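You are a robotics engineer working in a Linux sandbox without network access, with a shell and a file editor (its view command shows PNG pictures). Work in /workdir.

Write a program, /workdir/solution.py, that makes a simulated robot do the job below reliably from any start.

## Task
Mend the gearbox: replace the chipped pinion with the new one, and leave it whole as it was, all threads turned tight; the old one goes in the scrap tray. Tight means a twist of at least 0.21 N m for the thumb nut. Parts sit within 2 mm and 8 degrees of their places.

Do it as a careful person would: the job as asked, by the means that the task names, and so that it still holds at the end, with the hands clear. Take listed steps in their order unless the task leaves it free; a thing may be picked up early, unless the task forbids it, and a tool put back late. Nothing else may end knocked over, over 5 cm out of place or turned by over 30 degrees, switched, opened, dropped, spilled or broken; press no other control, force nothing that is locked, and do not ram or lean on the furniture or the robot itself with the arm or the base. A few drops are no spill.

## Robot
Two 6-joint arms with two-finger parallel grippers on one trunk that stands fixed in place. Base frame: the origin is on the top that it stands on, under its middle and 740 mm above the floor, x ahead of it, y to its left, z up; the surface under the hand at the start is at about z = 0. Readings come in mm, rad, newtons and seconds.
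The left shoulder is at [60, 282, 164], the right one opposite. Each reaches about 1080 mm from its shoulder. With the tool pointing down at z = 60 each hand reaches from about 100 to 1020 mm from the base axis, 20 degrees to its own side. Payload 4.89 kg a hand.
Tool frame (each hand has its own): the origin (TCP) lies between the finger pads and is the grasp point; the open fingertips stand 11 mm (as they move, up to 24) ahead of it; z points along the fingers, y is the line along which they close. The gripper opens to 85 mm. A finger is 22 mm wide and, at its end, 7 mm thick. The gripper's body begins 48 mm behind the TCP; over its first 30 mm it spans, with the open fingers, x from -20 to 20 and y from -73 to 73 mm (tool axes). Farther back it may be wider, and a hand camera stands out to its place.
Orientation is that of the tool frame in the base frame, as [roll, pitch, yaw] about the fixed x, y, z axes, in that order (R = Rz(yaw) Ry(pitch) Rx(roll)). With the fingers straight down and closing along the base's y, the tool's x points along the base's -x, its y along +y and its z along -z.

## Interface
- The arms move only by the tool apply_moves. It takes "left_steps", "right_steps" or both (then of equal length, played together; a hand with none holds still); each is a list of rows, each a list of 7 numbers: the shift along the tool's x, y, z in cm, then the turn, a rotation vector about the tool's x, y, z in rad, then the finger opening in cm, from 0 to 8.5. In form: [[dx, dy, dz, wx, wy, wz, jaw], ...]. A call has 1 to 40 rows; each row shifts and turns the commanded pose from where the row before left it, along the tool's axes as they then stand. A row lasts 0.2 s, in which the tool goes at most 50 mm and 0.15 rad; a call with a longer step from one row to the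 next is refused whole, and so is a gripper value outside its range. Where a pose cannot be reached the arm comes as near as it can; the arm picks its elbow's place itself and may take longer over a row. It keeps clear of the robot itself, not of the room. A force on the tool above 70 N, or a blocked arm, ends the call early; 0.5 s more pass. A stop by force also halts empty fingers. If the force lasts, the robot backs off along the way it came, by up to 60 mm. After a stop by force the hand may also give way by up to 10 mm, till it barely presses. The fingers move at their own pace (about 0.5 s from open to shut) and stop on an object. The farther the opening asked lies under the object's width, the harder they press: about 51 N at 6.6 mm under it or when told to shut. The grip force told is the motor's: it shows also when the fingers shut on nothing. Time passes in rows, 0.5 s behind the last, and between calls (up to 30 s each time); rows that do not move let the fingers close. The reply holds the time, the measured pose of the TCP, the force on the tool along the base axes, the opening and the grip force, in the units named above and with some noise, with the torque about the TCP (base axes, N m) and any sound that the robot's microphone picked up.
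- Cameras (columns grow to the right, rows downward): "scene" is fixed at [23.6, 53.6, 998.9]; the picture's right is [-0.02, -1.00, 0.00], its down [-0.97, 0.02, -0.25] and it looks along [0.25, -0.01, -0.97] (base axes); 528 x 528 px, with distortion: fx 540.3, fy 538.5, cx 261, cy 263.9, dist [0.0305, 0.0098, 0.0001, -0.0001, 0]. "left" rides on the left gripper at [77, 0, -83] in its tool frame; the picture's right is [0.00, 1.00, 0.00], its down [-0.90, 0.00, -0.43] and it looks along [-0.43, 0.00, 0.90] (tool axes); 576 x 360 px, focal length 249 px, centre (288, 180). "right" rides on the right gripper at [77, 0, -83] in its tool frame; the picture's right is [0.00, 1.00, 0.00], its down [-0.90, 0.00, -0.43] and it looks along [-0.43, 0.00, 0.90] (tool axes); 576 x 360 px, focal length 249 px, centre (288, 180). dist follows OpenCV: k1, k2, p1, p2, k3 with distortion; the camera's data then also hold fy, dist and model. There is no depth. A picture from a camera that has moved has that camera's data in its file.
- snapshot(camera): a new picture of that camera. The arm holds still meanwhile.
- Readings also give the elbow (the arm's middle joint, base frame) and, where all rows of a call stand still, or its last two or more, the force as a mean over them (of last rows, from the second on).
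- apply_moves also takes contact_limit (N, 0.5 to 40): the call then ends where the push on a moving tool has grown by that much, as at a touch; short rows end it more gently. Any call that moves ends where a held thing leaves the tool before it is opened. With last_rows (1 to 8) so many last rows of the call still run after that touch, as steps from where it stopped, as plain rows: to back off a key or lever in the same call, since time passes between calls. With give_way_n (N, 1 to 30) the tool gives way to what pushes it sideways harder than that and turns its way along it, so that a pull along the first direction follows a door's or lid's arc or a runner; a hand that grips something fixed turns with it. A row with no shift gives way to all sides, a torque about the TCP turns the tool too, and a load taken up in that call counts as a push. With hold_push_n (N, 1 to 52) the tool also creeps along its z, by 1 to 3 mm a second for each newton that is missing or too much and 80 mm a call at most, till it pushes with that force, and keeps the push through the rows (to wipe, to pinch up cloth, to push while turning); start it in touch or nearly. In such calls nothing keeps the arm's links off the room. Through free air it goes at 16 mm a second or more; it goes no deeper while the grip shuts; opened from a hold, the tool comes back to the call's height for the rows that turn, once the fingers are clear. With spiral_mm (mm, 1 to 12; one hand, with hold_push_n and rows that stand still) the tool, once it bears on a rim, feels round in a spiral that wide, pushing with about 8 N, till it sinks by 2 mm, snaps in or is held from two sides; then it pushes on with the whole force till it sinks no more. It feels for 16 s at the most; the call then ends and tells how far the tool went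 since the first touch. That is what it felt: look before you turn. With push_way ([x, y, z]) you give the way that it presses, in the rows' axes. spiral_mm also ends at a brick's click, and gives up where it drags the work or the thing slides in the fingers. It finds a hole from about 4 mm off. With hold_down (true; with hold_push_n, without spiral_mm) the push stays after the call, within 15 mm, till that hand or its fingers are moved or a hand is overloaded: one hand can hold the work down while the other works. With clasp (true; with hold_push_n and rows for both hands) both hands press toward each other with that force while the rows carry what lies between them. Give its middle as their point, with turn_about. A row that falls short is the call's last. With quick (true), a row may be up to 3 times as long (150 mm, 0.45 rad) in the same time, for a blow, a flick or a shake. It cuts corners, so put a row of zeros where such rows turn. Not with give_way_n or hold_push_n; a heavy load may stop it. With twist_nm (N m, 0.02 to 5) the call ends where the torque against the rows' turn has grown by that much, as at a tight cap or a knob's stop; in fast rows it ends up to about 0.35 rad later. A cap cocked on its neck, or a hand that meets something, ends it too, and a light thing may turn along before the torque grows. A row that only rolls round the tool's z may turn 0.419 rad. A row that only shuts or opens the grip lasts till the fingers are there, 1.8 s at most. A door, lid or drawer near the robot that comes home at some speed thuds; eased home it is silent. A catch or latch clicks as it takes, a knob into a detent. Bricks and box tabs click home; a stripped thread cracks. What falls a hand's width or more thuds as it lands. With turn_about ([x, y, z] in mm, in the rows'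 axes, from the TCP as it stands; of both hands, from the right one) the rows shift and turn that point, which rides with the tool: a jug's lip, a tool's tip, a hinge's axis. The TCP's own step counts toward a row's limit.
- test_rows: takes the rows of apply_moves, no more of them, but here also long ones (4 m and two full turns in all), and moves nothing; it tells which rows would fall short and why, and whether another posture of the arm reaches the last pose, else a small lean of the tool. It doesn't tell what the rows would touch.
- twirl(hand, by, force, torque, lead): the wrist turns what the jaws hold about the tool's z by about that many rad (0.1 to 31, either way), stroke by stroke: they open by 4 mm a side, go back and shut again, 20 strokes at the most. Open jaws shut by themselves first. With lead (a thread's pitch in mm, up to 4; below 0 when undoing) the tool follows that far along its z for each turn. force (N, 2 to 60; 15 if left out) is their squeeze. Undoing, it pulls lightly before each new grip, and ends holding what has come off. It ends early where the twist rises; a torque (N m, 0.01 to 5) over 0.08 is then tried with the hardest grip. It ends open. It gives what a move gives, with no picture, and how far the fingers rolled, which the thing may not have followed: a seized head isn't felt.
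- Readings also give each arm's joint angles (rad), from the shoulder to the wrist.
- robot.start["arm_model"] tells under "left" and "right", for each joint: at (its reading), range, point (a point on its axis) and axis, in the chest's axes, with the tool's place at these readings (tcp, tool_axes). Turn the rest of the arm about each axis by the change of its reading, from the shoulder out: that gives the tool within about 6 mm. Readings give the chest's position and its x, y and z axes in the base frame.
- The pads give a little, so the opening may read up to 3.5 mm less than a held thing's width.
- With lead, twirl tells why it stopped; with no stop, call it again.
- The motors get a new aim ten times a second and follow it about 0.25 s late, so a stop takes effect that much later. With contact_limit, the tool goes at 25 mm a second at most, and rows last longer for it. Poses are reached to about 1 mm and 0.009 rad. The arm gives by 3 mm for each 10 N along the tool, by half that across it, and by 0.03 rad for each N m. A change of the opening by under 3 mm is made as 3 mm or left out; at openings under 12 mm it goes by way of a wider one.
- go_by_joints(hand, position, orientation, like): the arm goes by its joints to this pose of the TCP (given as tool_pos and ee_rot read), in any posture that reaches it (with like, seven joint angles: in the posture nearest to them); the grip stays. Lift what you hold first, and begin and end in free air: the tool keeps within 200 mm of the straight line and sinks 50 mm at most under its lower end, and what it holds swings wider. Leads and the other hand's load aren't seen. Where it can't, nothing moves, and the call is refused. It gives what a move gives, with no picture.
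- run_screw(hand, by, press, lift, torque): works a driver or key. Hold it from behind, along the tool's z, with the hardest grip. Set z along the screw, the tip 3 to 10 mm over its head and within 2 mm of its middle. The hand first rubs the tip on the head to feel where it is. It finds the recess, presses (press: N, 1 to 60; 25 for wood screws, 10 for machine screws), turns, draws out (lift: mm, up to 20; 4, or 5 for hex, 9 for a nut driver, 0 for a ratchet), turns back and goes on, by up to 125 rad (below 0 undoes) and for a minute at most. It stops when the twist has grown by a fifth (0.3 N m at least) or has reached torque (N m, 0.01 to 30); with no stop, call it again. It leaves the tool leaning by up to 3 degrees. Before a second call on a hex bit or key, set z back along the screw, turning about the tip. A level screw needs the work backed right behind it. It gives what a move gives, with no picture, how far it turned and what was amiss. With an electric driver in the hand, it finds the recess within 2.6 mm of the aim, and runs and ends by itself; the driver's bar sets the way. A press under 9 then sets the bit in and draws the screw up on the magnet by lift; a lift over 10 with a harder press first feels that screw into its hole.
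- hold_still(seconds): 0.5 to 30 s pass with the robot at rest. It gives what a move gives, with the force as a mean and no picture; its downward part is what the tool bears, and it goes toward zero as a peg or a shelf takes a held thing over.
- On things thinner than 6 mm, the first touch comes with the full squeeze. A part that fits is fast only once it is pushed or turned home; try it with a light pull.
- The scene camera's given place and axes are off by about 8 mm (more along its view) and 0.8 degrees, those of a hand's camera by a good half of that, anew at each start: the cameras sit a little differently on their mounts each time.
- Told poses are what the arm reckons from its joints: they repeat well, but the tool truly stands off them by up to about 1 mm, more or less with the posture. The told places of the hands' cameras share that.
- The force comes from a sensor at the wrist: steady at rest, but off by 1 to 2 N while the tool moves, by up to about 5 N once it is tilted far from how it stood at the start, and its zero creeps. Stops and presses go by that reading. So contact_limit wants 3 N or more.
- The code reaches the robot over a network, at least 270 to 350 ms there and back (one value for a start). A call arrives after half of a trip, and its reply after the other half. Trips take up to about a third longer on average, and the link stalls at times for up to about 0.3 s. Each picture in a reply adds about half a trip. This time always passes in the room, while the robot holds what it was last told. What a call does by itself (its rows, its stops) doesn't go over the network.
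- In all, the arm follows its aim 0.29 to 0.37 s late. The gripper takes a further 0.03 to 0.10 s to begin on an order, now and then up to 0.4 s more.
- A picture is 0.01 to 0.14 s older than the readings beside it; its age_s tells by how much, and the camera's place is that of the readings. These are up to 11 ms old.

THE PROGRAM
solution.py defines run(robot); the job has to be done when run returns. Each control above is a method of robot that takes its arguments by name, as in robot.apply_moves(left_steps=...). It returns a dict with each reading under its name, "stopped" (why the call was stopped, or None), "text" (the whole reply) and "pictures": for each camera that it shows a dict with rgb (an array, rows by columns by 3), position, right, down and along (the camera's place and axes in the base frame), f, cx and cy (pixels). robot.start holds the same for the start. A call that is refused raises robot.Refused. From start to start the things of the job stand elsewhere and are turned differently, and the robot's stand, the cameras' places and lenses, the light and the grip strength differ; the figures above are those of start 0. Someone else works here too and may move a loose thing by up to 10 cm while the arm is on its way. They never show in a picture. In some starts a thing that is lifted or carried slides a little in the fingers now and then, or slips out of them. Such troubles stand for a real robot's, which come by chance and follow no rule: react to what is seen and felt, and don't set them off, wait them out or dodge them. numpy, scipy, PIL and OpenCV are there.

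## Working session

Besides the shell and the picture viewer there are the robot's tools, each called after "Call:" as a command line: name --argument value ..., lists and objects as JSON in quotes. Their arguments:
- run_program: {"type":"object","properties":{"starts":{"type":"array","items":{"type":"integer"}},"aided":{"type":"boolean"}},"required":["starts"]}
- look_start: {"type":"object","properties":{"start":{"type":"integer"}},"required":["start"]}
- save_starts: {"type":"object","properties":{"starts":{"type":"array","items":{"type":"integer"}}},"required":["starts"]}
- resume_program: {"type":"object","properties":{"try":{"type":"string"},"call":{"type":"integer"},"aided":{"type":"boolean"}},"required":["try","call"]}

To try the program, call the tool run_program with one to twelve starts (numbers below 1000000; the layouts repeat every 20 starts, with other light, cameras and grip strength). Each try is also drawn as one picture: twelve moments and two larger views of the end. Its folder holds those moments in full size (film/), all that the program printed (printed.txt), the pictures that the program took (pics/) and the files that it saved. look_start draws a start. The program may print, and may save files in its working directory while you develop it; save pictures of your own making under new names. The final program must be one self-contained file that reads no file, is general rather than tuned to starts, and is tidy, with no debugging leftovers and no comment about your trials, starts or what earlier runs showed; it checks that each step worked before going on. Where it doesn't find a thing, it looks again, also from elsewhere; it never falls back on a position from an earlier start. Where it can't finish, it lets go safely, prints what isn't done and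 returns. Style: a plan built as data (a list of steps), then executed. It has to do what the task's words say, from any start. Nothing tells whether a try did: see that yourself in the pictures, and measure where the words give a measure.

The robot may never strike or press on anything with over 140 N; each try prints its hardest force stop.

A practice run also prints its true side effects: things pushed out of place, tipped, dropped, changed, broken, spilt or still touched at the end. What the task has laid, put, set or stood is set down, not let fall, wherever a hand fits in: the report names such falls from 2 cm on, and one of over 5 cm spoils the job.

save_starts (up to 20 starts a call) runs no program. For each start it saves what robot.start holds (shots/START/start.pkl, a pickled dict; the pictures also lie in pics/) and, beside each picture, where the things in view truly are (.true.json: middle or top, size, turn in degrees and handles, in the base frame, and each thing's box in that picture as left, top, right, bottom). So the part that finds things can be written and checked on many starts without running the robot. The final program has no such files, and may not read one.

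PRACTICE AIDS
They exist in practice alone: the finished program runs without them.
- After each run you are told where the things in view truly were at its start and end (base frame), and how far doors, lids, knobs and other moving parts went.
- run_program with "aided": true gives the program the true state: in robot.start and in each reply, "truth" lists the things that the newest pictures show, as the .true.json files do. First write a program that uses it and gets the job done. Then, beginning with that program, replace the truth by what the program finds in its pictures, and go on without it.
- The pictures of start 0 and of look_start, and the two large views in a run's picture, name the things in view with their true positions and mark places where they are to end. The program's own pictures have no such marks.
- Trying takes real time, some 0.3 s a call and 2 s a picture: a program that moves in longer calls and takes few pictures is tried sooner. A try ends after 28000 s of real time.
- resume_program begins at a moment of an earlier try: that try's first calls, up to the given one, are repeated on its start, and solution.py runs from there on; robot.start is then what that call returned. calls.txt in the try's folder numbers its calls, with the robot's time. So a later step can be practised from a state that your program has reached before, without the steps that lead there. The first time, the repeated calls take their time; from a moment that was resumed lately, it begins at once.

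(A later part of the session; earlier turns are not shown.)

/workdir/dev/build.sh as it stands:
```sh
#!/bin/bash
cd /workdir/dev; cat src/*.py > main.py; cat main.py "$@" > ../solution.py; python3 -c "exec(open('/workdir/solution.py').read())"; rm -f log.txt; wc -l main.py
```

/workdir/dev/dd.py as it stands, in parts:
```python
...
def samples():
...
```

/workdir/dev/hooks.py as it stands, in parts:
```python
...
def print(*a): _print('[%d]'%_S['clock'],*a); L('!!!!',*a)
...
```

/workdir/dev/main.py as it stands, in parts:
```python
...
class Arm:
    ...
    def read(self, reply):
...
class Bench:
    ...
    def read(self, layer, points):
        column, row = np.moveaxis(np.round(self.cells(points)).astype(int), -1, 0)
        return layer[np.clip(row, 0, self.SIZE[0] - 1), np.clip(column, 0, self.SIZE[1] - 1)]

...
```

```bash
cd /workdir/dev; cat src/60_job.py
```

```text
# ---------------------------------------------------------------------------------------------------------------------
# The job.

LOOKOUTS = [(400, 470, 320), (260, 130, 360), (230, -100, 280)]
MORE_LOOKOUTS = [(170, 30, 260, 0), (400, -200, 330, -40), (300, 300, 330, 40), (250, -150, 280, -90), (400, 560, 320, 90)]
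AT_REST = (330, -160, 680)
HOVER, CARRY_HEIGHT = 32.0, 38.0
SURE = 0.6
STROKE, STROKE_ROWS = 300.0, 13
PULL, TIGHT, SNAP_FORCE = 4.0, 0.4, 50.0


@dataclass(eq=False)
class Part:
    name: str
    shape: Shape
    placed: np.ndarray
    seat: np.ndarray = None
    entry: float = 0.0
    grasp: np.ndarray = None
    seat_yaw: float = 0.0
    tight: bool = False

    @property
    def on_axis(self):
        """Whether it sits on its shaft, pin or stud, home or not."""
        return (self.seat is not None and np.linalg.norm((self.placed - self.seat)[:2, 3]) < 3.5
                and tilt_of(self.placed) < 12 and self.placed[2, 3] < self.entry + 3)

    @property
    def home(self):
        return self.on_axis and self.placed[2, 3] < self.seat[2, 3] + 2.5

    @property
    def solids(self):
        return [apply(self.placed, solid) for solid in self.shape.solids]


class Job:
    def __init__(self, robot):
        self.robot, self.arm, self.idle = robot, Arm(robot, 'left'), Arm(robot, 'right')
        self.lens, self.bench = Lens(), Bench()
        self.parts, self.fixed, self.overview, self.pins = {}, [], [], []
        self.frame = self.held = None

    # Looking.

    def look(self):
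        picture = self.robot.snapshot(camera=self.arm.hand)['pictures'][self.arm.hand]
        return View(picture, self.arm.tool, self.arm.opening, self.lens)

    def look_from(self, tool):
        """A view from there, or from as near as the arm comes."""
        self.arm.move(self.route(tool))
        self.check_held()
        return self.look()

    def could_be(self, part, placed):
        """Whether a thing seen there is not already accounted for as something else."""
        twins = [other.placed for other in self.parts.values() if other is not part and other.shape is part.shape]
        return (all(np.linalg.norm((twin - placed)[:2, 3]) > part.shape.radius for twin in twins)
                and self.bench.read(self.bench.clutter, placed[:2, 3]) < 20)

    def sighting(self, part, view, span):
        """The part's pose if this view shows it: where it was last seen, or else within the span."""
        def guesses():
            yield part.placed
            yield from likely_places(part.shape, [view], part.placed[:2, 3], span)
        for guess in guesses():
            result = best_fit(part.shape, guess, [view])
            if result.score > SURE and self.could_be(part, result.placed):
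                return result.placed
        return None

    def search(self, part):
        x, y = part.placed[:2, 3]
        yaw = yaw_of(self.arm.tool @ DOWN)
        nearby = [(hand_at(x, y, 230, turn), 170) for turn in (yaw, yaw + 120, yaw - 120)]
        for tool, span in nearby + [(hand_at(*place), 500) for place in LOOKOUTS + MORE_LOOKOUTS]:
            if abs(self.arm.wrist(tool)) < WRIST_RANGE:
                placed = self.sighting(part, self.look_from(tool), span)
                if placed is not None:
                    part.placed = placed
                    return
        raise Trouble(f'the {part.name} is not to be seen')

    def locate(self, part):
        """Looks for a loose part from where the hand is, then from elsewhere; True if it is where it was thought to be."""
        expected, placed = part.placed, self.sighting(part, self.look(), 130)
        if placed is None:
            self.search(part)
        else:
            part.placed = placed
        placed = part.placed
        return np.abs(apply(placed, part.shape.cloud) - apply(expected, part.shape.cloud)).max() < 4 or (
            part.shape.period <= 30 and np.linalg.norm((placed - expected)[:3, 3]) < 3)

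    def measure_on_axis(self, part):
        """Looks how high the part sits on its shaft, pin or stud; False if it is not seen there."""
        view = self.look()
        spreads = LEVEL if part.shape is BRIDGE else ON_AXIS
        results = [best_fit(part.shape, raised(part.seat, height), [view], spreads)
                   for height in np.arange(0, part.entry - part.seat[2, 3] + 1, 6)]
        best = max(results, key=lambda result: result.score)
        if best.score > 0.4:
            part.placed = best.placed
        return best.score > 0.4 and part.on_axis

    def track_held(self, view):
        """Follows the held part where it has slid in the fingers."""
        part, tool = self.held, self.arm.tool
        expected, pads = tool @ part.grasp, tool @ pose(z=fingertip(self.arm.opening) - 8)
        guesses = [raised(expected, -slide) @ pose(yaw=turn) for slide in (0, 5, 10)
                   for turn in ((0, 7, -7) if part.shape is PINION else (0,))]
        best = max((fit(part.shape, guess, [view], IN_HAND, pivot=pads) for guess in guesses), key=lambda result: result.score)
        if best.score > max(0.4, agreement(part.shape, expected, [view]) + 0.12):
            part.grasp = inverse(tool) @ best.placed

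    # Getting about.

    def solids(self, without=None):
        return self.fixed + [solid for part in self.parts.values() if part not in (self.held, without) for solid in part.solids]

    def overlap(self, heights, tool, cloud):
        return self.bench.overlap(heights, np.vstack([apply(tool, cloud), self.arm.links(tool)]))

    def route(self, goal):
        """Waypoints to the goal: straight up, over all that is known to stand in the way, and straight down."""
        cloud = hand_cloud(max(self.arm.jaw, self.arm.opening))
        if self.held:
            cloud = np.vstack([cloud, apply(self.held.grasp, self.held.shape.cloud)])
        heights = np.maximum(self.bench.heights(self.solids(), margin=12) + 11, CARRY_HEIGHT)
        line = [self.arm.aim, *self.arm.between(self.arm.aim, goal, step=15.0)]
        own = np.array([tool[2, 3] for tool in line])
        floors = own + [self.overlap(heights, tool, cloud) for tool in line]
        floors[[0, -1]] = np.maximum(floors, own)[[0, -1]]
        if self.frame is None:
            floors = np.maximum(floors, min(own[-1], Bench.TALLEST + 40))
        apart = np.abs(np.arange(len(line))[:, None] - np.arange(len(line)))
        levels = np.max(floors - 12.0 * np.maximum(apart - 1, 0), axis=1)
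        way = [raised(tool, level - z) for tool, level, z in zip(line, levels, own)]
        rise = [way[0], STILL] if levels[0] > own[0] + 2 else []
        sink = [STILL, goal] if levels[-1] > own[-1] + 2 else [goal]
        return [*rise, *way[2:-1:2], way[-1], *sink]

    def check_held(self):
        part = self.held
        if part and ('left the tool' in self.arm.stopped or self.arm.opening < part.shape.grip.width - 7):
            self.held, below = None, self.arm.tool @ part.grasp
            part.placed = pose(*below[:2, 3], yaw=yaw_of(below))
            raise Trouble(f'the {part.name} has slipped out of the fingers')

    def play(self, rows, **options):
        """Runs the rows; False if a touch or a twist that was asked for ended them."""
        whole = self.arm.play(rows, **options)
        self.check_held()
        if not whole and not (options and 'asked' in self.arm.stopped):
            raise Trouble(self.arm.stopped or 'the hand does not reach there')
        return whole

    def move(self, waypoints, step=40.0, **options):
        return self.play(self.arm.rows(waypoints, step), **options)

    def set_jaw(self, opening):
        """The row that takes the fingers to this opening."""
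        self.arm.jaw = opening
        return [self.arm.row()]

    def best_tool(self, tools, opening, yaw, part, dearest=np.inf):
        """Of these poses of the hand the one that is in reach, clear of the things round the part, and nearest to the yaw."""
        cloud = hand_cloud(opening)
        layers = [self.bench.heights(self.solids(without=part), margin) for margin in (0, 5, 12)]

        def cost(tool):
            overlaps = [self.overlap(layer, tool, cloud) for layer in layers]
            return abs(wrap(yaw_of(tool @ DOWN) - yaw)) + np.dot(np.greater(overlaps, 0.5), (1000, 150, 50))
        for tool in sorted((tool for tool in tools if abs(self.arm.wrist(tool)) < WRIST_RANGE), key=cost):
            if cost(tool) < dearest and self.arm.reaches(self.route(tool)[::-3][::-1]):
                return tool
        raise Trouble(f'the hand does not reach the place of the {part.name}')

    # Picking up and putting down.

    def grip_for(self, part, yaw):
        grip = part.shape.grip
        tools = [part.placed @ hand_at(0, 0, grip.height, turn) for turn in grip.yaws]
        return self.best_tool(tools, grip.opening, yaw, part)

    def approach(self, part):
        """Brings the open fingers over a loose part, following it if it has been moved; gives the pose to grip it in."""
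        for _ in range(5):
            yaw = yaw_of(part.placed @ inverse(part.grasp) @ DOWN) if part.grasp is not None else 0.0
            tool, expected = self.grip_for(part, yaw), part.placed
            self.move(self.route(raised(tool, HOVER)))
            if self.locate(part):
                if part.shape.period <= 30:
                    return pose(*(part.placed - expected)[:3, 3]) @ tool
                return part.placed @ inverse(expected) @ tool
        raise Trouble(f'the {part.name} is not where it was seen')

    def pick(self, part, yaw=None):
        grip = part.shape.grip
        self.arm.jaw = grip.opening
        if part.on_axis:
            tool = part.placed @ hand_at(0, 0, grip.height, (part.seat_yaw if yaw is None else yaw) - yaw_of(part.placed))
            self.move(self.route(raised(tool, HOVER / 2)))
        else:
            tool = self.approach(part)
        self.move([raised(tool, HOVER / 2), STILL, tool], step=4.0, contact_limit=5)
        if self.arm.tool[2, 3] > tool[2, 3] + 3:
            raise Trouble(f'the fingers do not get down beside the {part.name}')
        self.play(self.set_jaw(0.0))
        if abs(self.arm.opening + 1 - grip.width) > 4:
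            raise Trouble(f'the fingers have not got the {part.name}')
        seen = fit(part.shape, part.placed, [self.look()], reaches=(4, 3, 2, 2))
        if seen.score > SURE and np.linalg.norm((seen.placed - part.placed)[:2, 3]) < (1.5 if part.on_axis else 6):
            part.placed = seen.placed
        self.held, part.grasp = part, inverse(self.arm.tool) @ part.placed

    def lift(self, step=15.0):
        """Draws the held part straight up, till it is clear of its shaft, pin or stud."""
        part = self.held
        if part.seat is not None and np.linalg.norm((part.placed - part.seat)[:2, 3]) < 6:
            self.move([raised(self.arm.aim, part.entry + 11 - (self.arm.tool @ part.grasp)[2, 3])], step)

    def release(self):
        part, self.held = self.held, None
        part.placed = self.arm.tool @ part.grasp
        rows = self.set_jaw(part.shape.grip.opening)
        self.play(rows + self.arm.rows([self.arm.tool, raised(self.arm.tool, HOVER)], step=12.0))

    def set_down(self, placed):
        """Lowers the held part, from above that place, till it stands."""
        part = self.held
        self.track_held(self.look())
        tool = placed @ inverse(part.grasp)
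        above = raised(tool, self.arm.aim[2, 3] - tool[2, 3])
        rows = self.arm.rows([above, raised(tool, 6)], step=5.0) + [self.arm.row(tool[2, :3] * -2.0)] * 7
        self.play(rows, contact_limit=3)
        if (self.arm.tool @ part.grasp)[2, 3] > placed[2, 3] + 10:
            raise Trouble(f'something is in the way under the {part.name}')
        self.release()
        part.placed = pose(*part.placed[:2, 3], placed[2, 3], yaw=yaw_of(part.placed))

    def free_places(self, part):
        """Places on the bare bench for the part, best first: near, in easy reach, and with room for the hand all round."""
        bench = self.bench
        room = bench.distances(~bench.bare | (bench.heights(self.solids(without=part)) > 0))
        from_tall = bench.distances(bench.clutter > 40)
        spots = np.stack(np.meshgrid(np.arange(100, 620, 15.0), np.arange(-300, 700, 15.0)), -1).reshape(-1, 2)
        reach = np.linalg.norm(spots - self.arm.base, axis=1)
        from_robot = np.minimum(np.linalg.norm(spots, axis=1), np.linalg.norm(spots - self.idle.base, axis=1) - 100)
        common = (np.linalg.norm(spots - part.placed[:2, 3], axis=1) + 12 * np.maximum(0, 330 - reach)
                  + 3 * np.maximum(0, reach - 620) + 3 * np.maximum(0, 240 - from_robot)
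                  + 3 * np.maximum(0, 130 - bench.read(from_tall, spots)))
        options = []
        for turn in (0, 45, -45, 90, -90) if part.shape is BRIDGE else (0,):
            turned = pose(yaw=yaw_of(part.placed) + turn)
            gap = bench.read(room, spots[:, None] + apply(turned, part.shape.cloud)[:, :2]).min(1)
            costs = common + 12 * np.maximum(0, 55 - gap) + abs(turn) / 2 + 1e4 * (gap <= 12)
            options += [(costs[k], pose(*spots[k]) @ turned) for k in np.argsort(costs)[:40:4] if gap[k] > 12]
        return [placed for _, placed in sorted(options, key=lambda option: option[0])]

    def park(self):
        part = self.held
        for placed in self.free_places(part):
            turns = (0, 180) if part.shape is BRIDGE else range(0, 360, 30)
            tools = [placed @ pose(yaw=turn) @ inverse(part.grasp) for turn in turns]
            try:
                tool = self.best_tool(tools, part.shape.grip.opening, yaw_of(self.arm.tool @ DOWN), part, dearest=200)
            except Trouble:
                continue
            self.lift()
            self.move(self.route(raised(tool, CARRY_HEIGHT)), step=32.0)
            return self.set_down(tool @ part.grasp)
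        raise Trouble(f'there is no room for the {part.name}')

    def present(self, yaw=None):
        """Brings the held part over its seat; gives the hand's pose with the part home."""
        part = self.held
        yaw = part.seat_yaw if yaw is None else yaw
        turn = wrap(yaw - yaw_of(part.seat @ inverse(part.grasp) @ DOWN))
        if part.shape is not NUT:
            turn -= wrap(turn, part.shape.period)
        seat, clear = part.seat @ pose(yaw=turn), part.entry + 11 - part.seat[2, 3]
        self.lift()
        self.move(self.route(raised(seat, clear) @ inverse(part.grasp)), step=32.0)
        self.track_held(self.look())
        if tilt_of(self.arm.tool @ part.grasp) > 8:
            raise Trouble(f'the {part.name} has tilted in the fingers')
        return seat @ inverse(part.grasp)

    def wiggle(self, width):
        """Rows that take the hand twice round a small circle, with a slight turn to and fro."""
        angles = np.arange(17) * 45.0
        places = np.c_[heading(angles), np.sin(np.radians(angles / 2))] * width
        steps = np.diff(np.vstack([np.zeros(3), places, np.zeros((4, 3))]), axis=0)
        return [self.arm.row((x, y, 0), (0, 0, turn)) for x, y, turn in steps]

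    def feel_in(self, short, yaw=None):
        """Lowers the held part onto its shaft, pin or stud, feeling about till it is no more than so far from home."""
        part = self.held
        for turn in (0, 0, 7, -7) if part.shape is PINION else (0, 0, 0):
            tool = self.present(yaw) @ pose(yaw=turn)
            above = raised(tool, self.arm.aim[2, 3] - tool[2, 3])
            self.move([above, STILL, STILL, raised(tool, -5)], step=3.0, contact_limit=6)
            for width in (0.7, 1.5):
                if self.arm.tool[2, 3] > tool[2, 3] + short:
                    self.play(self.wiggle(width), hold_push_n=7)
            if self.arm.tool[2, 3] < tool[2, 3] + short:
                return
            part.placed = self.arm.tool @ part.grasp
        raise Trouble(f'the {part.name} does not go in')

    # Threads.

    def stroke(self, way):
        """Rows that turn the nut down (way 1) or up (way -1) by one stroke of the wrist."""
        turn = way * STROKE / STROKE_ROWS
        return [self.arm.row((0, 0, THREAD_PITCH * turn / 360), (0, 0, turn))] * STROKE_ROWS

    def new_hold(self, way, slack=0.0):
        """Rows that let go of the nut, turn the wrist back and grip again."""
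        rows = [self.arm.row((0, 0, slack))] * (slack > 0) + self.set_jaw(NUT.grip.opening - 2)
        rows += [self.arm.row(turn=(0, 0, -way * STROKE / STROKE_ROWS))] * STROKE_ROWS
        return rows + self.set_jaw(0.0)

    def holds_by_thread(self, rows):
        """Runs the rows and then tries the held nut with a light pull, which is left on."""
        self.play(rows + [self.arm.row((0, 0, -PULL / 2))] * 2 + [self.arm.row()] * 3)
        return self.arm.force[2] < -4.5

    # The steps of the plan.

    def make_room(self):
        self.idle.move([raised(self.idle.aim, 480 - self.idle.aim[2, 3]), hand_at(*AT_REST)])

    def has_room(self):
        return self.idle.tool[2, 3] > AT_REST[2] - 100

    def find_gearbox(self):
        self.overview = [self.look_from(hand_at(*place)) for place in LOOKOUTS]
        self.lens.balance = colour_balance(self.overview)
        for view in itertools.chain(self.overview[::-1], (self.look_from(hand_at(*place)) for place in MORE_LOOKOUTS)):
            view.channels.clear()
            frame = gearbox_in(view, view.tool[:2, 3])
            if frame is None:
                continue
            stations = [((0, -25, 190), -120), ((0, 0, 150), -50), ((-20, 25, 220), 20), ((0, 0, 160), 90)]
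            self.arm.move([raised(hand_at(*frame[:2, 3], 0), self.arm.aim[2, 3])])
            views = [self.look_from(frame @ hand_at(*place, yaw)) for place, yaw in stations]
            members = [(PLATE, pose()), (KNOB, pose(z=KNOB_SEAT)), *((NUT, pose(*post, NUT_SEAT)) for post in POSTS)]
            frame = calibrate(views + self.overview[1:], frame, members)
            if min(agreement(shape, frame @ seat, views) for shape, seat in members) > SURE:
                self.overview += views
                return self.lay_out(frame)

    def lay_out(self, frame):
        self.frame, self.fixed = frame, [apply(frame, solid) for solid in HOUSING]
        for name, shape, place, entry in [('knob', KNOB, (0, 0, KNOB_SEAT), SHAFT_TOP),
                                          ('left nut', NUT, (*POSTS[0], NUT_SEAT), STUD_TOP),
                                          ('right nut', NUT, (*POSTS[1], NUT_SEAT), STUD_TOP),
                                          ('bridge', BRIDGE, (0, 0, BRIDGE_SEAT), SHAFT_TOP),
                                          ('spider', SPIDER, (0, 0, SPIDER_SEAT), SHAFT_TOP)]:
            seat = frame @ pose(*place)
            self.parts[name] = Part(name, shape, seat, seat, entry, seat_yaw=yaw_of(frame) - (90 if shape is BRIDGE else 0))

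    def knows_gearbox(self):
        return self.frame is not None

    def survey_bench(self):
        for name, shape in (('tray', TRAY), ('new pinion', PINION)):
            part = Part(name, shape, pose(*self.frame[:2, 3]))
            sightings = (self.sighting(part, view, 450) for view in self.overview[len(LOOKOUTS) - 1::-1])
            placed = next((placed for placed in sightings if placed is not None), None)
            if placed is None:
                self.search(part)
            else:
                part.placed = placed
            self.parts[name] = part
        self.bench.learn(self.overview, self.solids())

    def knows_bench(self):
        return bool(self.free_places(self.parts['bridge']))

    def take_off(self, part):
        home = part.home
        self.pick(part)
        if home and part.on_axis:
            part.seat = part.placed
        self.park()

    def unscrew(self, part):
        if not part.on_axis:
            return self.take_off(part)
        home = part.home
        self.pick(part, yaw=self.arm.swing(part.seat) - STROKE / 2)
        if home:
            part.seat = part.placed
        for number in range(12):
            caught = self.holds_by_thread((self.new_hold(-1, PULL) if number else []) + self.stroke(-1))
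            part.placed = self.arm.tool @ part.grasp
            if not caught:
                return self.park()
        raise Trouble(f'the {part.name} does not come off')

    def is_parked(self, part):
        if part.on_axis:
            return False
        self.locate(part)
        return part.placed[2, 3] < 1 and tilt_of(part.placed) < 1

    def find_pins(self):
        spider = self.parts['spider']
        views = [self.look_from(self.frame @ hand_at(20, 0, 135, yaw)) for yaw in (-60, 0)]
        best = max((fit(SPIDER, spider.seat @ pose(yaw=turn), views) for turn in range(-60, 60, 12)), key=lambda result: result.score)
        if best.score < 0.4:
            raise Trouble('the spider is not seen in its place')
        spider.placed = spider.seat = pose(*spider.seat[:3, 3], yaw=yaw_of(best.placed))
        spider.seat_yaw = yaw_of(spider.seat)
        self.pins = [spider.seat @ pose(yaw=turn) @ pose(PIN_CIRCLE, 0, PINION_SEAT - SPIDER_SEAT) for turn in (0, 120, -120)]
        self.fixed += [apply(pin, solid) for pin in self.pins for solid in PIN]

    def knows_pins(self):
        return bool(self.pins)

    def find_chipped(self):
        view = self.look_from(self.frame @ hand_at(60, 0, 140))
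        brownness = [np.median(sample(view.channel('brown') / (view.channel('light') + 10),
                                      view.pixels(apply(pin, at_height(circle(16), 14)))[None])) for pin in self.pins]
        order = np.argsort(brownness)
        if brownness[order[2]] < brownness[order[1]] + 0.12:
            raise Trouble('no pinion looks worn')
        pin = self.pins[order[2]]
        fits = [best_fit(shape, self.pins[k], [view], ON_AXIS) for k, shape in zip(order, (PINION, PINION, CHIPPED))]
        phase = np.angle(sum(f.score ** 2 * np.exp(2j * np.pi * yaw_of(f.placed) / PINION.period) for f in fits))
        seat = pose(*pin[:3, 3], yaw=phase / (2 * np.pi) * PINION.period)
        inward = wrap(yaw_of(pin) + 180)
        yaw = min((inward, inward + 180), key=lambda yaw: abs(self.arm.wrist(hand_at(*pin[:3, 3], yaw))) > 140)
        self.parts['chipped pinion'] = Part('chipped pinion', CHIPPED, seat, seat, PIN_TOP, seat_yaw=yaw)
        new = self.parts['new pinion']
        new.seat, new.entry, new.seat_yaw = seat, PIN_TOP, yaw

    def knows_chipped(self):
        return 'chipped pinion' in self.parts

    def scrap(self, part):
        tray = self.parts['tray']
        self.pick(part)
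        for _ in range(4):
            tools = [tray.placed @ pose(z=TRAY_FLOOR, yaw=turn) @ inverse(part.grasp) for turn in range(0, 360, 15)]
            tool = self.best_tool(tools, part.shape.grip.opening, 0.0, tray)
            self.lift()
            part.seat = None
            self.move(self.route(raised(tool, CARRY_HEIGHT + 10)), step=32.0)
            if self.locate(tray):
                return self.set_down(tool @ part.grasp)
        raise Trouble('the tray is not where it was seen')

    def is_scrapped(self, part):
        return part.seat is None

    def put_in(self, part):
        self.pick(part)
        self.feel_in(short=3)
        self.release()

    def is_home(self, part):
        return self.measure_on_axis(part) and part.home

    def screw_on(self, part):
        yaw = self.arm.swing(part.seat) + STROKE / 2
        started = part.on_axis
        self.pick(part, yaw)
        if not started:
            self.feel_in(short=10, yaw=yaw)
        for number in range(12):
            if number:
                self.play(self.new_hold(1, PULL * (number == 1)))
            if not self.play(self.stroke(1), twist_nm=0.12):
                break
            if number == 0 and not self.holds_by_thread([]):
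                raise Trouble(f'the thread of the {part.name} has not caught')
        self.release()

    def tighten(self, part):
        self.pick(part, yaw_of(self.arm.tool @ DOWN))
        self.held = None
        self.arm.call('twirl', hand=self.arm.hand, by=3, force=40, torque=TIGHT, lead=THREAD_PITCH)
        part.tight = 'rose to the torque asked' in self.arm.text
        self.held = part
        self.release()

    def is_tight(self, part):
        return part.tight and self.is_home(part)

    def press_on(self, part):
        self.arm.sounds.clear()
        self.arm.jaw = 0.0
        tool = part.seat @ hand_at(0, 0, part.shape.height + fingertip(0))
        self.move(self.route(raised(tool, HOVER / 2)))
        self.move([raised(tool, 8), STILL, raised(tool, -4)], step=3.0, contact_limit=5)
        self.play([self.arm.row()] * 15, hold_push_n=SNAP_FORCE)
        part.tight |= any('snap' in sound for sound in self.arm.sounds)
        self.move([raised(tool, HOVER / 2)], step=8.0)
        self.play(self.set_jaw(part.shape.grip.opening))

    def withdraw(self):
        self.move(self.route(raised(self.frame @ DOWN, 280)))

    def is_clear(self):
        return self.arm.tool[2, 3] > 250

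    def let_go(self):
        """Leaves the hand empty and clear of everything."""
        if self.held:
            self.park()
        else:
            self.arm.play(self.set_jaw(min(85.0, max(self.arm.jaw, self.arm.opening + 10))))
            self.arm.move([raised(self.arm.aim, max(0, 150 - self.arm.aim[2, 3]))], step=20.0)


# ---------------------------------------------------------------------------------------------------------------------
# The plan.

@dataclass
class Step:
    words: str
    action: object
    check: object
    part: str = None


PLAN = [
    Step('draw the right arm out of the way', Job.make_room, Job.has_room),
    Step('find the gearbox', Job.find_gearbox, Job.knows_gearbox),
    Step('find the tray, the new pinion and room for the parts', Job.survey_bench, Job.knows_bench),
    Step('pull the knob off', Job.take_off, Job.is_parked, 'knob'),
    Step('undo the left nut', Job.unscrew, Job.is_parked, 'left nut'),
    Step('undo the right nut', Job.unscrew, Job.is_parked, 'right nut'),
    Step('lift the bridge off', Job.take_off, Job.is_parked, 'bridge'),
    Step('find the pins', Job.find_pins, Job.knows_pins),
    Step('lift the spider off', Job.take_off, Job.is_parked, 'spider'),
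    Step('find the chipped pinion', Job.find_chipped, Job.knows_chipped),
    Step('put the chipped pinion in the scrap tray', Job.scrap, Job.is_scrapped, 'chipped pinion'),
    Step('put the new pinion in', Job.put_in, Job.is_home, 'new pinion'),
    Step('put the spider back', Job.put_in, Job.is_home, 'spider'),
    Step('put the bridge back', Job.put_in, Job.is_home, 'bridge'),
    Step('screw the left nut on', Job.screw_on, Job.is_home, 'left nut'),
    Step('turn the left nut tight', Job.tighten, Job.is_tight, 'left nut'),
    Step('screw the right nut on', Job.screw_on, Job.is_home, 'right nut'),
    Step('turn the right nut tight', Job.tighten, Job.is_tight, 'right nut'),
    Step('put the knob back', Job.put_in, Job.is_home, 'knob'),
    Step('press the knob home', Job.press_on, Job.is_tight, 'knob'),
    Step('take the hand away', Job.withdraw, Job.is_clear),
]
TRIES = 3


def carry_out(job, step):
    arguments = [job.parts[step.part]] if step.part else []
    for _ in range(TRIES):
        try:
            step.action(job, *arguments)
            if step.check(job, *arguments):
                return True
            print(f'Could not {step.words}: the check failed.')
        except (Trouble, job.robot.Refused) as trouble:
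            print(f'Could not {step.words}: {trouble}.')
        try:
            job.let_go()
        except (Trouble, job.robot.Refused) as trouble:
            print(f'Could not clear the hand: {trouble}.')
    return False


def run(robot):
    job = Job(robot)
    for number, step in enumerate(PLAN):
        if not carry_out(job, step):
            print('Not done: ' + '; '.join(left.words for left in PLAN[number:]) + '.')
            return
    print('The gearbox is mended.')
```

```bash
cd /workdir/dev; cat hooks.py x2.py dd.py t10.py tl.py ed.py lg.py; ls ../runs ../runs/019
```

```text
# ---- development hooks
import pickle as _pk, time as _tm, sys as _sys, traceback as _tb
_log=open('log.txt','w',buffering=1); _print=print; _S=dict(n=0,clock=0,truth=None,job=None,step='')
np.set_printoptions(suppress=True,precision=1,linewidth=250)
def L(*a): _print(*a,file=_log)
def print(*a): _print('[%d]'%_S['clock'],*a); L('!!!!',*a)
def _d(T): return '(%.1f %.1f %.1f y%.1f t%.1f)'%(*T[:3,3],yaw_of(T),tilt_of(T))
_NAMES={'knob':'drive knob','left nut':'thumb nut','right nut':'thumb nut','bridge':'bearing bridge','spider':'pin spider','new pinion':'pinion','chipped pinion':'chipped pinion','tray':'scrap tray'}
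def _true(part,at=None):
    T=[t for t in _S['truth'] or [] if t['name']==_NAMES[part.name] and 'centre' in t]
    if not T: return ''
    at=part.placed if at is None else at
    t=min(T,key=lambda t:np.linalg.norm(np.array(t['centre'])-at[:3,3])); return 'TRUE %s foot %s y%s t%s'%(t['centre'][:2],t['foot_top_z'],t['yaw'],t['tilt'])
_call=Arm.call
def _c(self,control,**kw):
    r=getattr(self.robot,control)(**kw); self.read(r); _S['clock']=r['clock']; _S['n']+=1
    ex=[l for l in r['text'].split('\n') if not l.startswith(('left_','right_','chest','clock','truth')) and 'joints allow' not in l and l.strip()]
    n=len(kw.get(self.hand+'_steps',[])); o={k:v for k,v in kw.items() if 'steps' not in k}
    L('  #%d t%.0f %s n%d %s'%(_S['n'],r['clock'],_sys._getframe(2).f_code.co_name+'<'+_sys._getframe(3).f_code.co_name+'<'+_sys._getframe(4).f_code.co_name if control=='apply_moves' else control,n,o or ''),_d(self.tool@DOWN),'F',self.force,'T%.2f'%r[self.hand+'_wrist_torque'][2],'w%.1f g%.0f'%(self.opening,self.squeeze),' | '.join(ex)[:260])
Arm.call=_c
_reaches=Arm.reaches
def _r(self,w):
    ok=_reaches(self,w); _S['n']+=1
    if not ok: L('  #%d no reach'%_S['n'],_d(w[-1]@DOWN))
    return ok
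Arm.reaches=_r
def _look(self):
    r=self.robot.snapshot(camera=self.arm.hand); pic=r['pictures'][self.arm.hand]; _S['truth']=r.get('truth'); _S['n']+=1; _S['job']=self
    who=_sys._getframe(1).f_code.co_name
    _pk.dump(dict(pic={k:v for k,v in pic.items() if k!='rgb'},tool=self.arm.tool,w=self.arm.opening,truth=r.get('truth'),who=who,step=_S['step'],mount=self.lens.mount,balance=self.lens.balance,
        held=self.held and self.held.name,parts={k:(p.placed,p.seat,p.grasp) for k,p in self.parts.items()},jpg=cv2.imencode('.png',pic['rgb'])[1]),open('v%03d.pkl'%_S['n'],'wb'))
    L('  #%d look'%_S['n'],who)
    return View(pic,self.arm.tool,self.arm.opening,self.lens)
Job.look=_look
_last={}
def _wrapfit(name):
    f=globals()[name]
    def g(*a,**k):
        r=f(*a,**k); _last.setdefault('s',[]).append(round(float(r.score),2)); return r
    globals()[name]=g
_wrapfit('fit')
def _wrap(name):
    f=getattr(Job,name)
    def g(self,*a,**k):
        _last['s']=[]; r=f(self,*a,**k)
        p=a[0] if a and isinstance(a[0],Part) else self.held
        if p is not None:
            at=self.arm.tool@p.grasp if self.held is p else p.placed
            L('    =',name,p.name,r if not isinstance(r,np.ndarray) else _d(r),_d(at),'grasp '+_d(DOWN@p.grasp) if self.held is p else '','score',max(_last['s'],default=None) if name!='pick' else _last['s'][-1:],_true(p,at))
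        return r
    setattr(Job,name,g)
for _n in ('locate','search','measure_on_axis','track_held','pick'): _wrap(_n)
_co=carry_out
def carry_out(job,step):
    _S['step']=step.words; L('STEP',step.words,'t%.0f'%_S['clock'])
    _pk.dump(dict(step=step.words,frame=job.frame,fixed=job.fixed,pins=job.pins,mount=job.lens.mount,balance=job.lens.balance,bare=job.bench.bare,clutter=job.bench.clutter.astype(np.float16),jaw=job.arm.jaw,
        model=job.robot.start.get('arm_model'),parts={k:{f:v for f,v in p.__dict__.items() if f!='shape'} for k,p in job.parts.items()}),open('s%03d.pkl'%_S['n'],'wb'))
    try: return _co(job,step)
    except Exception: L(_tb.format_exc()); raise

def _drops(job):
    rng=np.random.default_rng(int(abs(job.robot.start['left_tool_pos'][0]*1000+job.robot.start['right_tool_pos'][1]*77)))
    G=job.frame[:2,3]
    names=['left nut','knob','new pinion','spider','right nut','bridge','chipped pinion']
    for name in names:
        p=job.parts[name]
        try:
            job.pick(p); job.lift()
            if rng.random()<(.6 if name in('bridge','spider') else .25): xy=G+rng.uniform([-40,-110],[40,110]); z=rng.uniform(104,115)
            else: xy=job.free_places(p)[0][:2,3]; z=rng.uniform(45,100)
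            lean=rng.uniform(0,45) if name not in('bridge',) else 0
            t=pose(*xy,z+p.shape.grip.height+lean/3,yaw=rng.uniform(-90,30))@pose(about_y=lean)@DOWN
            job.move(job.route(raised(t,10))); job.arm.jaw=60; v=rng.uniform(-12,12,2)
            job.held=None; job.arm.play([job.arm.row((*v,0))]*3)
            job.arm.jaw=85; p.placed=pose(0,-590)
            _S['step']='drop '+name
            for place in [(*xy,280),(300,300,300),(250,-50,280)]:
                job.look_from(hand_at(*place))
                T=[t for t in _S['truth'] if t['name']==_NAMES[name] and 'centre' in t]
                known=[q.placed[:2,3] for q in job.parts.values() if q is not p and _NAMES[q.name]==_NAMES[name]]+([pin[:2,3] for pin in job.pins] if name=='new pinion' else [])
                T=[t for t in T if all(np.linalg.norm(k-t['centre'][:2])>5 for k in known)]
                if T: break
            L('DROPPED',name,xy,z,lean,T and {k:T[0][k] for k in('centre','yaw','tilt','foot_top_z')})
            if not T: continue
            c=T[0]['centre']; p.placed=pose(*c[:2]); _S['step']='views '+name
            for w in (-120,0,120):
                t=hand_at(*c[:2],220 if name=='bridge' else 150); job.look_from(hand_at(*t[:3,3],job.arm.swing(t)+w))
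        except Trouble as e:
            print(name,e); job.held=None; job.let_go()
PLAN=PLAN[:4]+PLAN[18:20]+PLAN[3:10]+[Step('drops',_drops,lambda job:True)]
exec(open('/workdir/dev/tl.py').read())
NAMES={'knob':'drive knob','left nut':'thumb nut','right nut':'thumb nut','bridge':'bearing bridge','spider':'pin spider','new pinion':'pinion','chipped pinion':'chipped pinion'}
SH={'knob':KNOB,'left nut':NUT,'right nut':NUT,'bridge':BRIDGE,'spider':SPIDER,'new pinion':PINION,'chipped pinion':CHIPPED}
def samples():
    try: return pickle.load(open('/tmp/samples.pkl','rb'))
    except Exception: pass
    out={}
    for f in sorted(glob.glob('/workdir/runs/019_*/v*.pkl')):
        d=pickle.load(open(f,'rb')); run=f.split('/')[-2]; n=int(f[-7:-4])
        if d['step'].startswith('views '):
            name=d['step'][6:]; e=out.setdefault((run,name),dict(run=run,name=name,n=[],drop=[])); e['n'].append(n)
            T=[t for t in d['truth'] if t['name']==NAMES[name] and 'centre' in t]
            if T: e['truth']=min(T,key=lambda t:np.linalg.norm(np.array(t['centre'][:2])-d['parts'][name][0][:2,3]))
        elif d['step'].startswith('drop '): out.setdefault((run,d['step'][5:]),dict(run=run,name=d['step'][5:],n=[],drop=[]))['drop'].append(n)
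    out=[e for e in out.values() if 'truth' in e]; pickle.dump(out,open('/tmp/samples.pkl','wb')); return out
exec(open('/workdir/dev/dd.py').read())
from multiprocessing import Pool
def go(e):
    t=e['truth']; S=SH[e['name']]; V=[vw(e['run'],n) for n in e['n']]; t0=time.time()
    G=likely_places(S,V,np.array(t['centre'][:2])+[15,-20],70 if S is not BRIDGE else 160,range(0,90,10))
    g=min(G,key=lambda g:np.linalg.norm(g[:2,3]-t['centre'][:2])); k=[x is g for x in G].index(True)
    R=sorted(fits_any_way(S,g,V),key=lambda r:-r.score); r=R[0]; c=apply(r.placed,[0,0,S.height/2])
    other=[x for x in R if x.placed[:3,2]@r.placed[:3,2]<.94]
    s='%s %-14s true t%3d | cand%d/%d dz%3d | t%3d err %s sc %.2f other %s %.0fs'%(e['run'][9:],e['name'],t['tilt'],k,len(G),g[2,3]+S.height/2-t['centre'][2],tilt_of(r.placed),np.round(c-t['centre']),r.score,other and '%.2f t%d'%(other[0].score,tilt_of(other[0].placed)),time.time()-t0)
    return s,draw(V[0],[(S,r.placed)],size=220,label='%s %.2f'%(e['run'][9:],r.score))
cv2.setNumThreads(1)
with Pool(2) as p: out=p.map(go,sorted(samples(),key=lambda e:e['name'][-3:]),1)
for s,_ in out: print(s)
sheet([i for _,i in out],7)
import pickle,glob,time,sys,json
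for f in sorted(glob.glob('/workdir/dev/src/[123]*.py')): exec(open(f).read())
np.set_printoptions(suppress=True,precision=2,linewidth=200)
def lens_of(st):
    L=Lens(); L.mount=pose(*pickle.load(open(f'/tmp/cal{st}.pkl','rb'))[:6]); return L
def load(f,lens):
    d=pickle.load(open('/workdir/runs/'+f+'.pkl','rb')); T=pose(*d['p']); T[:3,:3]=d['R']
    v=View(d['pic'],T,d['w'],lens); v.truth=d['truth']; v.raw=d['pic']['rgb']; return v
def draw(v,items,size=480,label='',r=None,c=None):
    E=[]
    for shape,T in items:
        P,N,F,S=match_edges(shape,T,v,2); E.append((v.pixels(apply(T,P)),F,S))
    uv=np.vstack([e[0] for e in E])
    if len(uv)==0: uv=np.array([[0,0],[575,359]])
    if c is None: c=(uv.min(0)+uv.max(0))/2
    if r is None: r=(uv.max(0)-uv.min(0)).max()/2+8
    s=size/(2*r); M=np.array([[s,0,size/2-s*c[0]],[0,s,size/2-s*c[1]]])
    im=cv2.warpAffine(np.clip(255*(v.raw[...,::-1]/255.)**.75,0,255).astype(np.uint8),M,(size,size),flags=cv2.INTER_CUBIC)
    for u,F,S in E:
        for a,b,ok in zip(u,F,S):
            good=ok and np.linalg.norm(a-b)<.9
            cv2.circle(im,tuple(np.round((M@[*a,1])*8).astype(int)),12,(255,255,0) if good else (255,0,255),-1,cv2.LINE_AA,3)
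    cv2.putText(im,label,(3,14),0,.45,(255,255,255),1); return im
def sheet(L,cols=4,f='/tmp/m1.png'):
    L=L+[np.zeros_like(L[0])]*(-len(L)%cols); cv2.imwrite(f,np.vstack([np.hstack(L[i:i+cols]) for i in range(0,len(L),cols)]))
def desc(T): return '%.1f %.1f %.1f y%.1f t%.1f'%(*T[:3,3],yaw_of(T),tilt_of(T))
def tru(v,name): return [(t.get('centre',t.get('top')),t['yaw'],t.get('tilt')) for t in v.truth if t['name']==name]
def views_of(run,lens):
    out=[]
    for d in pickle.load(open(f'/workdir/runs/{run}/views.pkl','rb')):
        v=View(d['pic'],d['tool'],d['w'],lens); v.truth=d['truth']; v.raw=d['pic']['rgb']; v.d=d; out.append(v)
    return out
def balance(views):
    rgb=np.concatenate([v.rgb[:200:4,::4].reshape(-1,3) for v in views]); m=np.median(rgb/(rgb.mean(1,keepdims=True)+1),0); return m.mean()/m
def vw(run,n):
    d=pickle.load(open(f'/workdir/runs/{run}/v{n:03d}.pkl','rb')); L=Lens(d['mount'],d['balance']); pic=dict(d['pic']); pic['rgb']=cv2.imdecode(d['jpg'],-1)
    v=View(pic,d['tool'],d['w'],L); v.truth=d['truth']; v.raw=pic['rgb']; v.d=d; return v
def full(v,label=''):
    im=np.clip(255*(v.raw[...,::-1]/255.)**.8,0,255).astype(np.uint8).copy(); cv2.putText(im,label,(3,14),0,.45,(255,255,255),1); return im
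def sub(f,a,b,n=1):
    s=open('/workdir/dev/src/'+f).read(); assert s.count(a)==n,(f,a,s.count(a)); open('/workdir/dev/src/'+f,'w').write(s.replace(a,b))
#!/usr/bin/env python3
"""lg.py run from to : compact log lines between two call numbers"""
import sys,re
run=sys.argv[1]; a=int(sys.argv[2]) if len(sys.argv)>2 else 0; b=int(sys.argv[3]) if len(sys.argv)>3 else 10**6
n=0; skipped=0
for l in open(f'/workdir/runs/{run}/log.txt'):
    m=re.match(r'\s*#(\d+)',l)
    if m: n=int(m.group(1))
    if not a<=n<=b: continue
    if 'no reach' in l: skipped+=1; continue
    if skipped: print('  (no reach x%d)'%skipped); skipped=0
    l=l.rstrip().replace('play<','').replace('move<','').replace('<carry_out','').replace("{'contact_limit': ",'cl').replace('}','').replace("{'twist_nm': ",'tw').replace('None ','')
    l=re.sub(r'stopped in row (\d+) \(left hand\): the force on the tool changed by.*?(heard.*)?$',r'TOUCH r\1 \2',l)
    l=re.sub(r'stopped in row (\d+) \(left hand\): the torque grew by.*?(heard.*)?$',r'TWIST r\1 \2',l)
    l=re.sub(r'\s+',' ',l).replace('[ ','[').replace(' ]',']').replace('.0,',',').replace('.0]',']')
    if re.match(r' #\d+ look',l): print(l.split(' look')[0].strip(),end=' '); continue
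    print(l[:210].strip())
../runs:
002_start0
003_start0
004_start0
005_start0
006_start1
007_start1
007_start14
007_start17
008_start0
008_start3
008_start4
008_start6
009_start3
010_start3
011_start3
012_start3
013_start3
014_start0
014_start4
014_start7
015_start0
015_start1
015_start2
015_start3
015_start4
015_start5
015_start6
015_start7
015_start8
015_start9
016_start0
016_start2
016_start3
016_start6
017_start0
018_start1
018_start10
018_start11
018_start12
018_start13
018_start2
018_start4
018_start5
018_start6
018_start7
018_start8
018_start9
019_start10
019_start13
019_start14
019_start15
019_start16
019_start17
019_start18
019_start19ls: cannot access '../runs/019': No such file or directory
```

```bash
cd /workdir/dev; ./build.sh; ls /tmp/m1.png /tmp/samples.pkl; ls ../runs/019_start10 | head -20; ls ../start0/pics; python3 - <<'E'
exec(open('/workdir/dev/dd.py').read())
for e in sorted(samples(),key=lambda e:e['name'][-3:]): print(e['run'],e['name'],e['n'],e['drop'],{k:e['truth'][k] for k in ('centre','tilt','yaw','foot_top_z')})
E
```

```text
1217 main.py
/tmp/m1.png
/tmp/samples.pkl
calls.txt
film
film.png
log.txt
pics
printed.txt
s000.pkl
s001.pkl
s016.pkl
s027.pkl
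s038.pkl
s044.pkl
s055.pkl
s073.pkl
s092.pkl
s103.pkl
s107.pkl
s118.pkl
s120.pkl
solution.py
000_left.json
000_left.png
000_right.json
000_right.png
000_scene.json
000_scene.png
019_start13 spider [180, 182, 184, 187, 190] [178] {'centre': [527.0, 497.0, 10.0], 'tilt': 0, 'yaw': -79.0, 'foot_top_z': [0.0, 20.0]}
019_start15 spider [180, 182, 184, 187, 190] [178] {'centre': [129.0, 100.0, 20.0], 'tilt': 16, 'yaw': -87.0, 'foot_top_z': [0.0, 41.0]}
019_start17 spider [180, 182, 184, 187, 190] [178] {'centre': [405.0, -17.0, 10.0], 'tilt': 0, 'yaw': -153.0, 'foot_top_z': [0.0, 20.0]}
019_start19 spider [180, 182, 184, 187, 190] [178] {'centre': [328.0, 159.0, 29.0], 'tilt': 176, 'yaw': 118.0, 'foot_top_z': [16.0, 43.0]}
019_start13 bridge [212, 214, 216, 220] [210] {'centre': [401.0, 449.0, 5.0], 'tilt': 0, 'yaw': -85.0, 'foot_top_z': [0.0, 10.0]}
019_start17 bridge [212, 214, 216, 220] [210] {'centre': [474.0, 390.0, 5.0], 'tilt': 0, 'yaw': -57.0, 'foot_top_z': [0.0, 10.0]}
019_start19 bridge [212, 214, 216] [210] {'centre': [292.0, 60.0, 39.0], 'tilt': 180, 'yaw': -7.0, 'foot_top_z': [34.0, 44.0]}
019_start13 new pinion [164, 166, 168, 171, 174] [162] {'centre': [229.0, -29.0, 17.0], 'tilt': 136, 'yaw': 88.0, 'foot_top_z': [-15.0, 49.0]}
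019_start13 chipped pinion [227, 229, 231] [225] {'centre': [332.0, -87.0, 14.0], 'tilt': 0, 'yaw': 101.0, 'foot_top_z': [0.0, 28.0]}
019_start15 new pinion [164, 166, 168, 171, 174] [162] {'centre': [339.0, 28.0, 33.0], 'tilt': 136, 'yaw': 138.0, 'foot_top_z': [1.0, 65.0]}
019_start17 new pinion [164, 166, 168, 171, 174] [162] {'centre': [311.0, -172.0, 14.0], 'tilt': 180, 'yaw': 65.0, 'foot_top_z': [0.0, 28.0]}
019_start17 chipped pinion [227, 229, 231] [225] {'centre': [369.0, 275.0, 14.0], 'tilt': 0, 'yaw': 123.0, 'foot_top_z': [0.0, 28.0]}
019_start19 new pinion [164, 166, 168, 171, 174] [162] {'centre': [281.0, 152.0, 30.0], 'tilt': 0, 'yaw': 130.0, 'foot_top_z': [16.0, 44.0]}
019_start13 knob [148, 150, 152, 155, 158] [146] {'centre': [156.0, 188.0, 14.0], 'tilt': 180, 'yaw': 136.0, 'foot_top_z': [0.0, 28.0]}
019_start15 knob [148, 150, 152, 155, 158] [146] {'centre': [335.0, -71.0, 16.0], 'tilt': 47, 'yaw': -136.0, 'foot_top_z': [-13.0, 46.0]}
019_start17 knob [148, 150, 152, 155, 158] [146] {'centre': [273.0, 277.0, 14.0], 'tilt': 180, 'yaw': -93.0, 'foot_top_z': [0.0, 28.0]}
019_start19 knob [148, 150, 152, 155, 158] [146] {'centre': [413.0, 243.0, 14.0], 'tilt': 180, 'yaw': 95.0, 'foot_top_z': [0.0, 28.0]}
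019_start13 left nut [132, 134, 136, 139, 142] [130] {'centre': [466.0, 285.0, 15.0], 'tilt': 90, 'yaw': -26.0, 'foot_top_z': [-1.0, 32.0]}
019_start13 right nut [196, 198, 200, 203, 206] [194] {'centre': [425.0, 191.0, 15.0], 'tilt': 90, 'yaw': -139.0, 'foot_top_z': [-4.0, 33.0]}
019_start14 left nut [132, 134, 136, 139, 142] [130] {'centre': [558.0, 316.0, 12.0], 'tilt': 172, 'yaw': 48.0, 'foot_top_z': [-1.0, 26.0]}
019_start15 left nut [132, 134, 136, 139, 142] [130] {'centre': [500.0, 459.0, 15.0], 'tilt': 90, 'yaw': -69.0, 'foot_top_z': [-6.0, 36.0]}
019_start17 left nut [132, 134, 136, 139, 142] [130] {'centre': [386.0, 359.0, 15.0], 'tilt': 90, 'yaw': 33.0, 'foot_top_z': [-1.0, 31.0]}
019_start17 right nut [196, 198, 200, 203, 206] [194] {'centre': [343.0, -83.0, 11.0], 'tilt': 180, 'yaw': 43.0, 'foot_top_z': [0.0, 21.0]}
019_start18 left nut [132, 134, 136, 139, 142] [130] {'centre': [300.0, 316.0, 11.0], 'tilt': 0, 'yaw': -91.0, 'foot_top_z': [0.0, 21.0]}
019_start19 left nut [132, 134, 136, 139, 142] [130] {'centre': [388.0, 410.0, 11.0], 'tilt': 0, 'yaw': 85.0, 'foot_top_z': [0.0, 21.0]}
019_start19 right nut [196, 198, 200, 203, 206] [194] {'centre': [430.0, -59.0, 11.0], 'tilt': 0, 'yaw': 125.0, 'foot_top_z': [0.0, 21.0]}
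```

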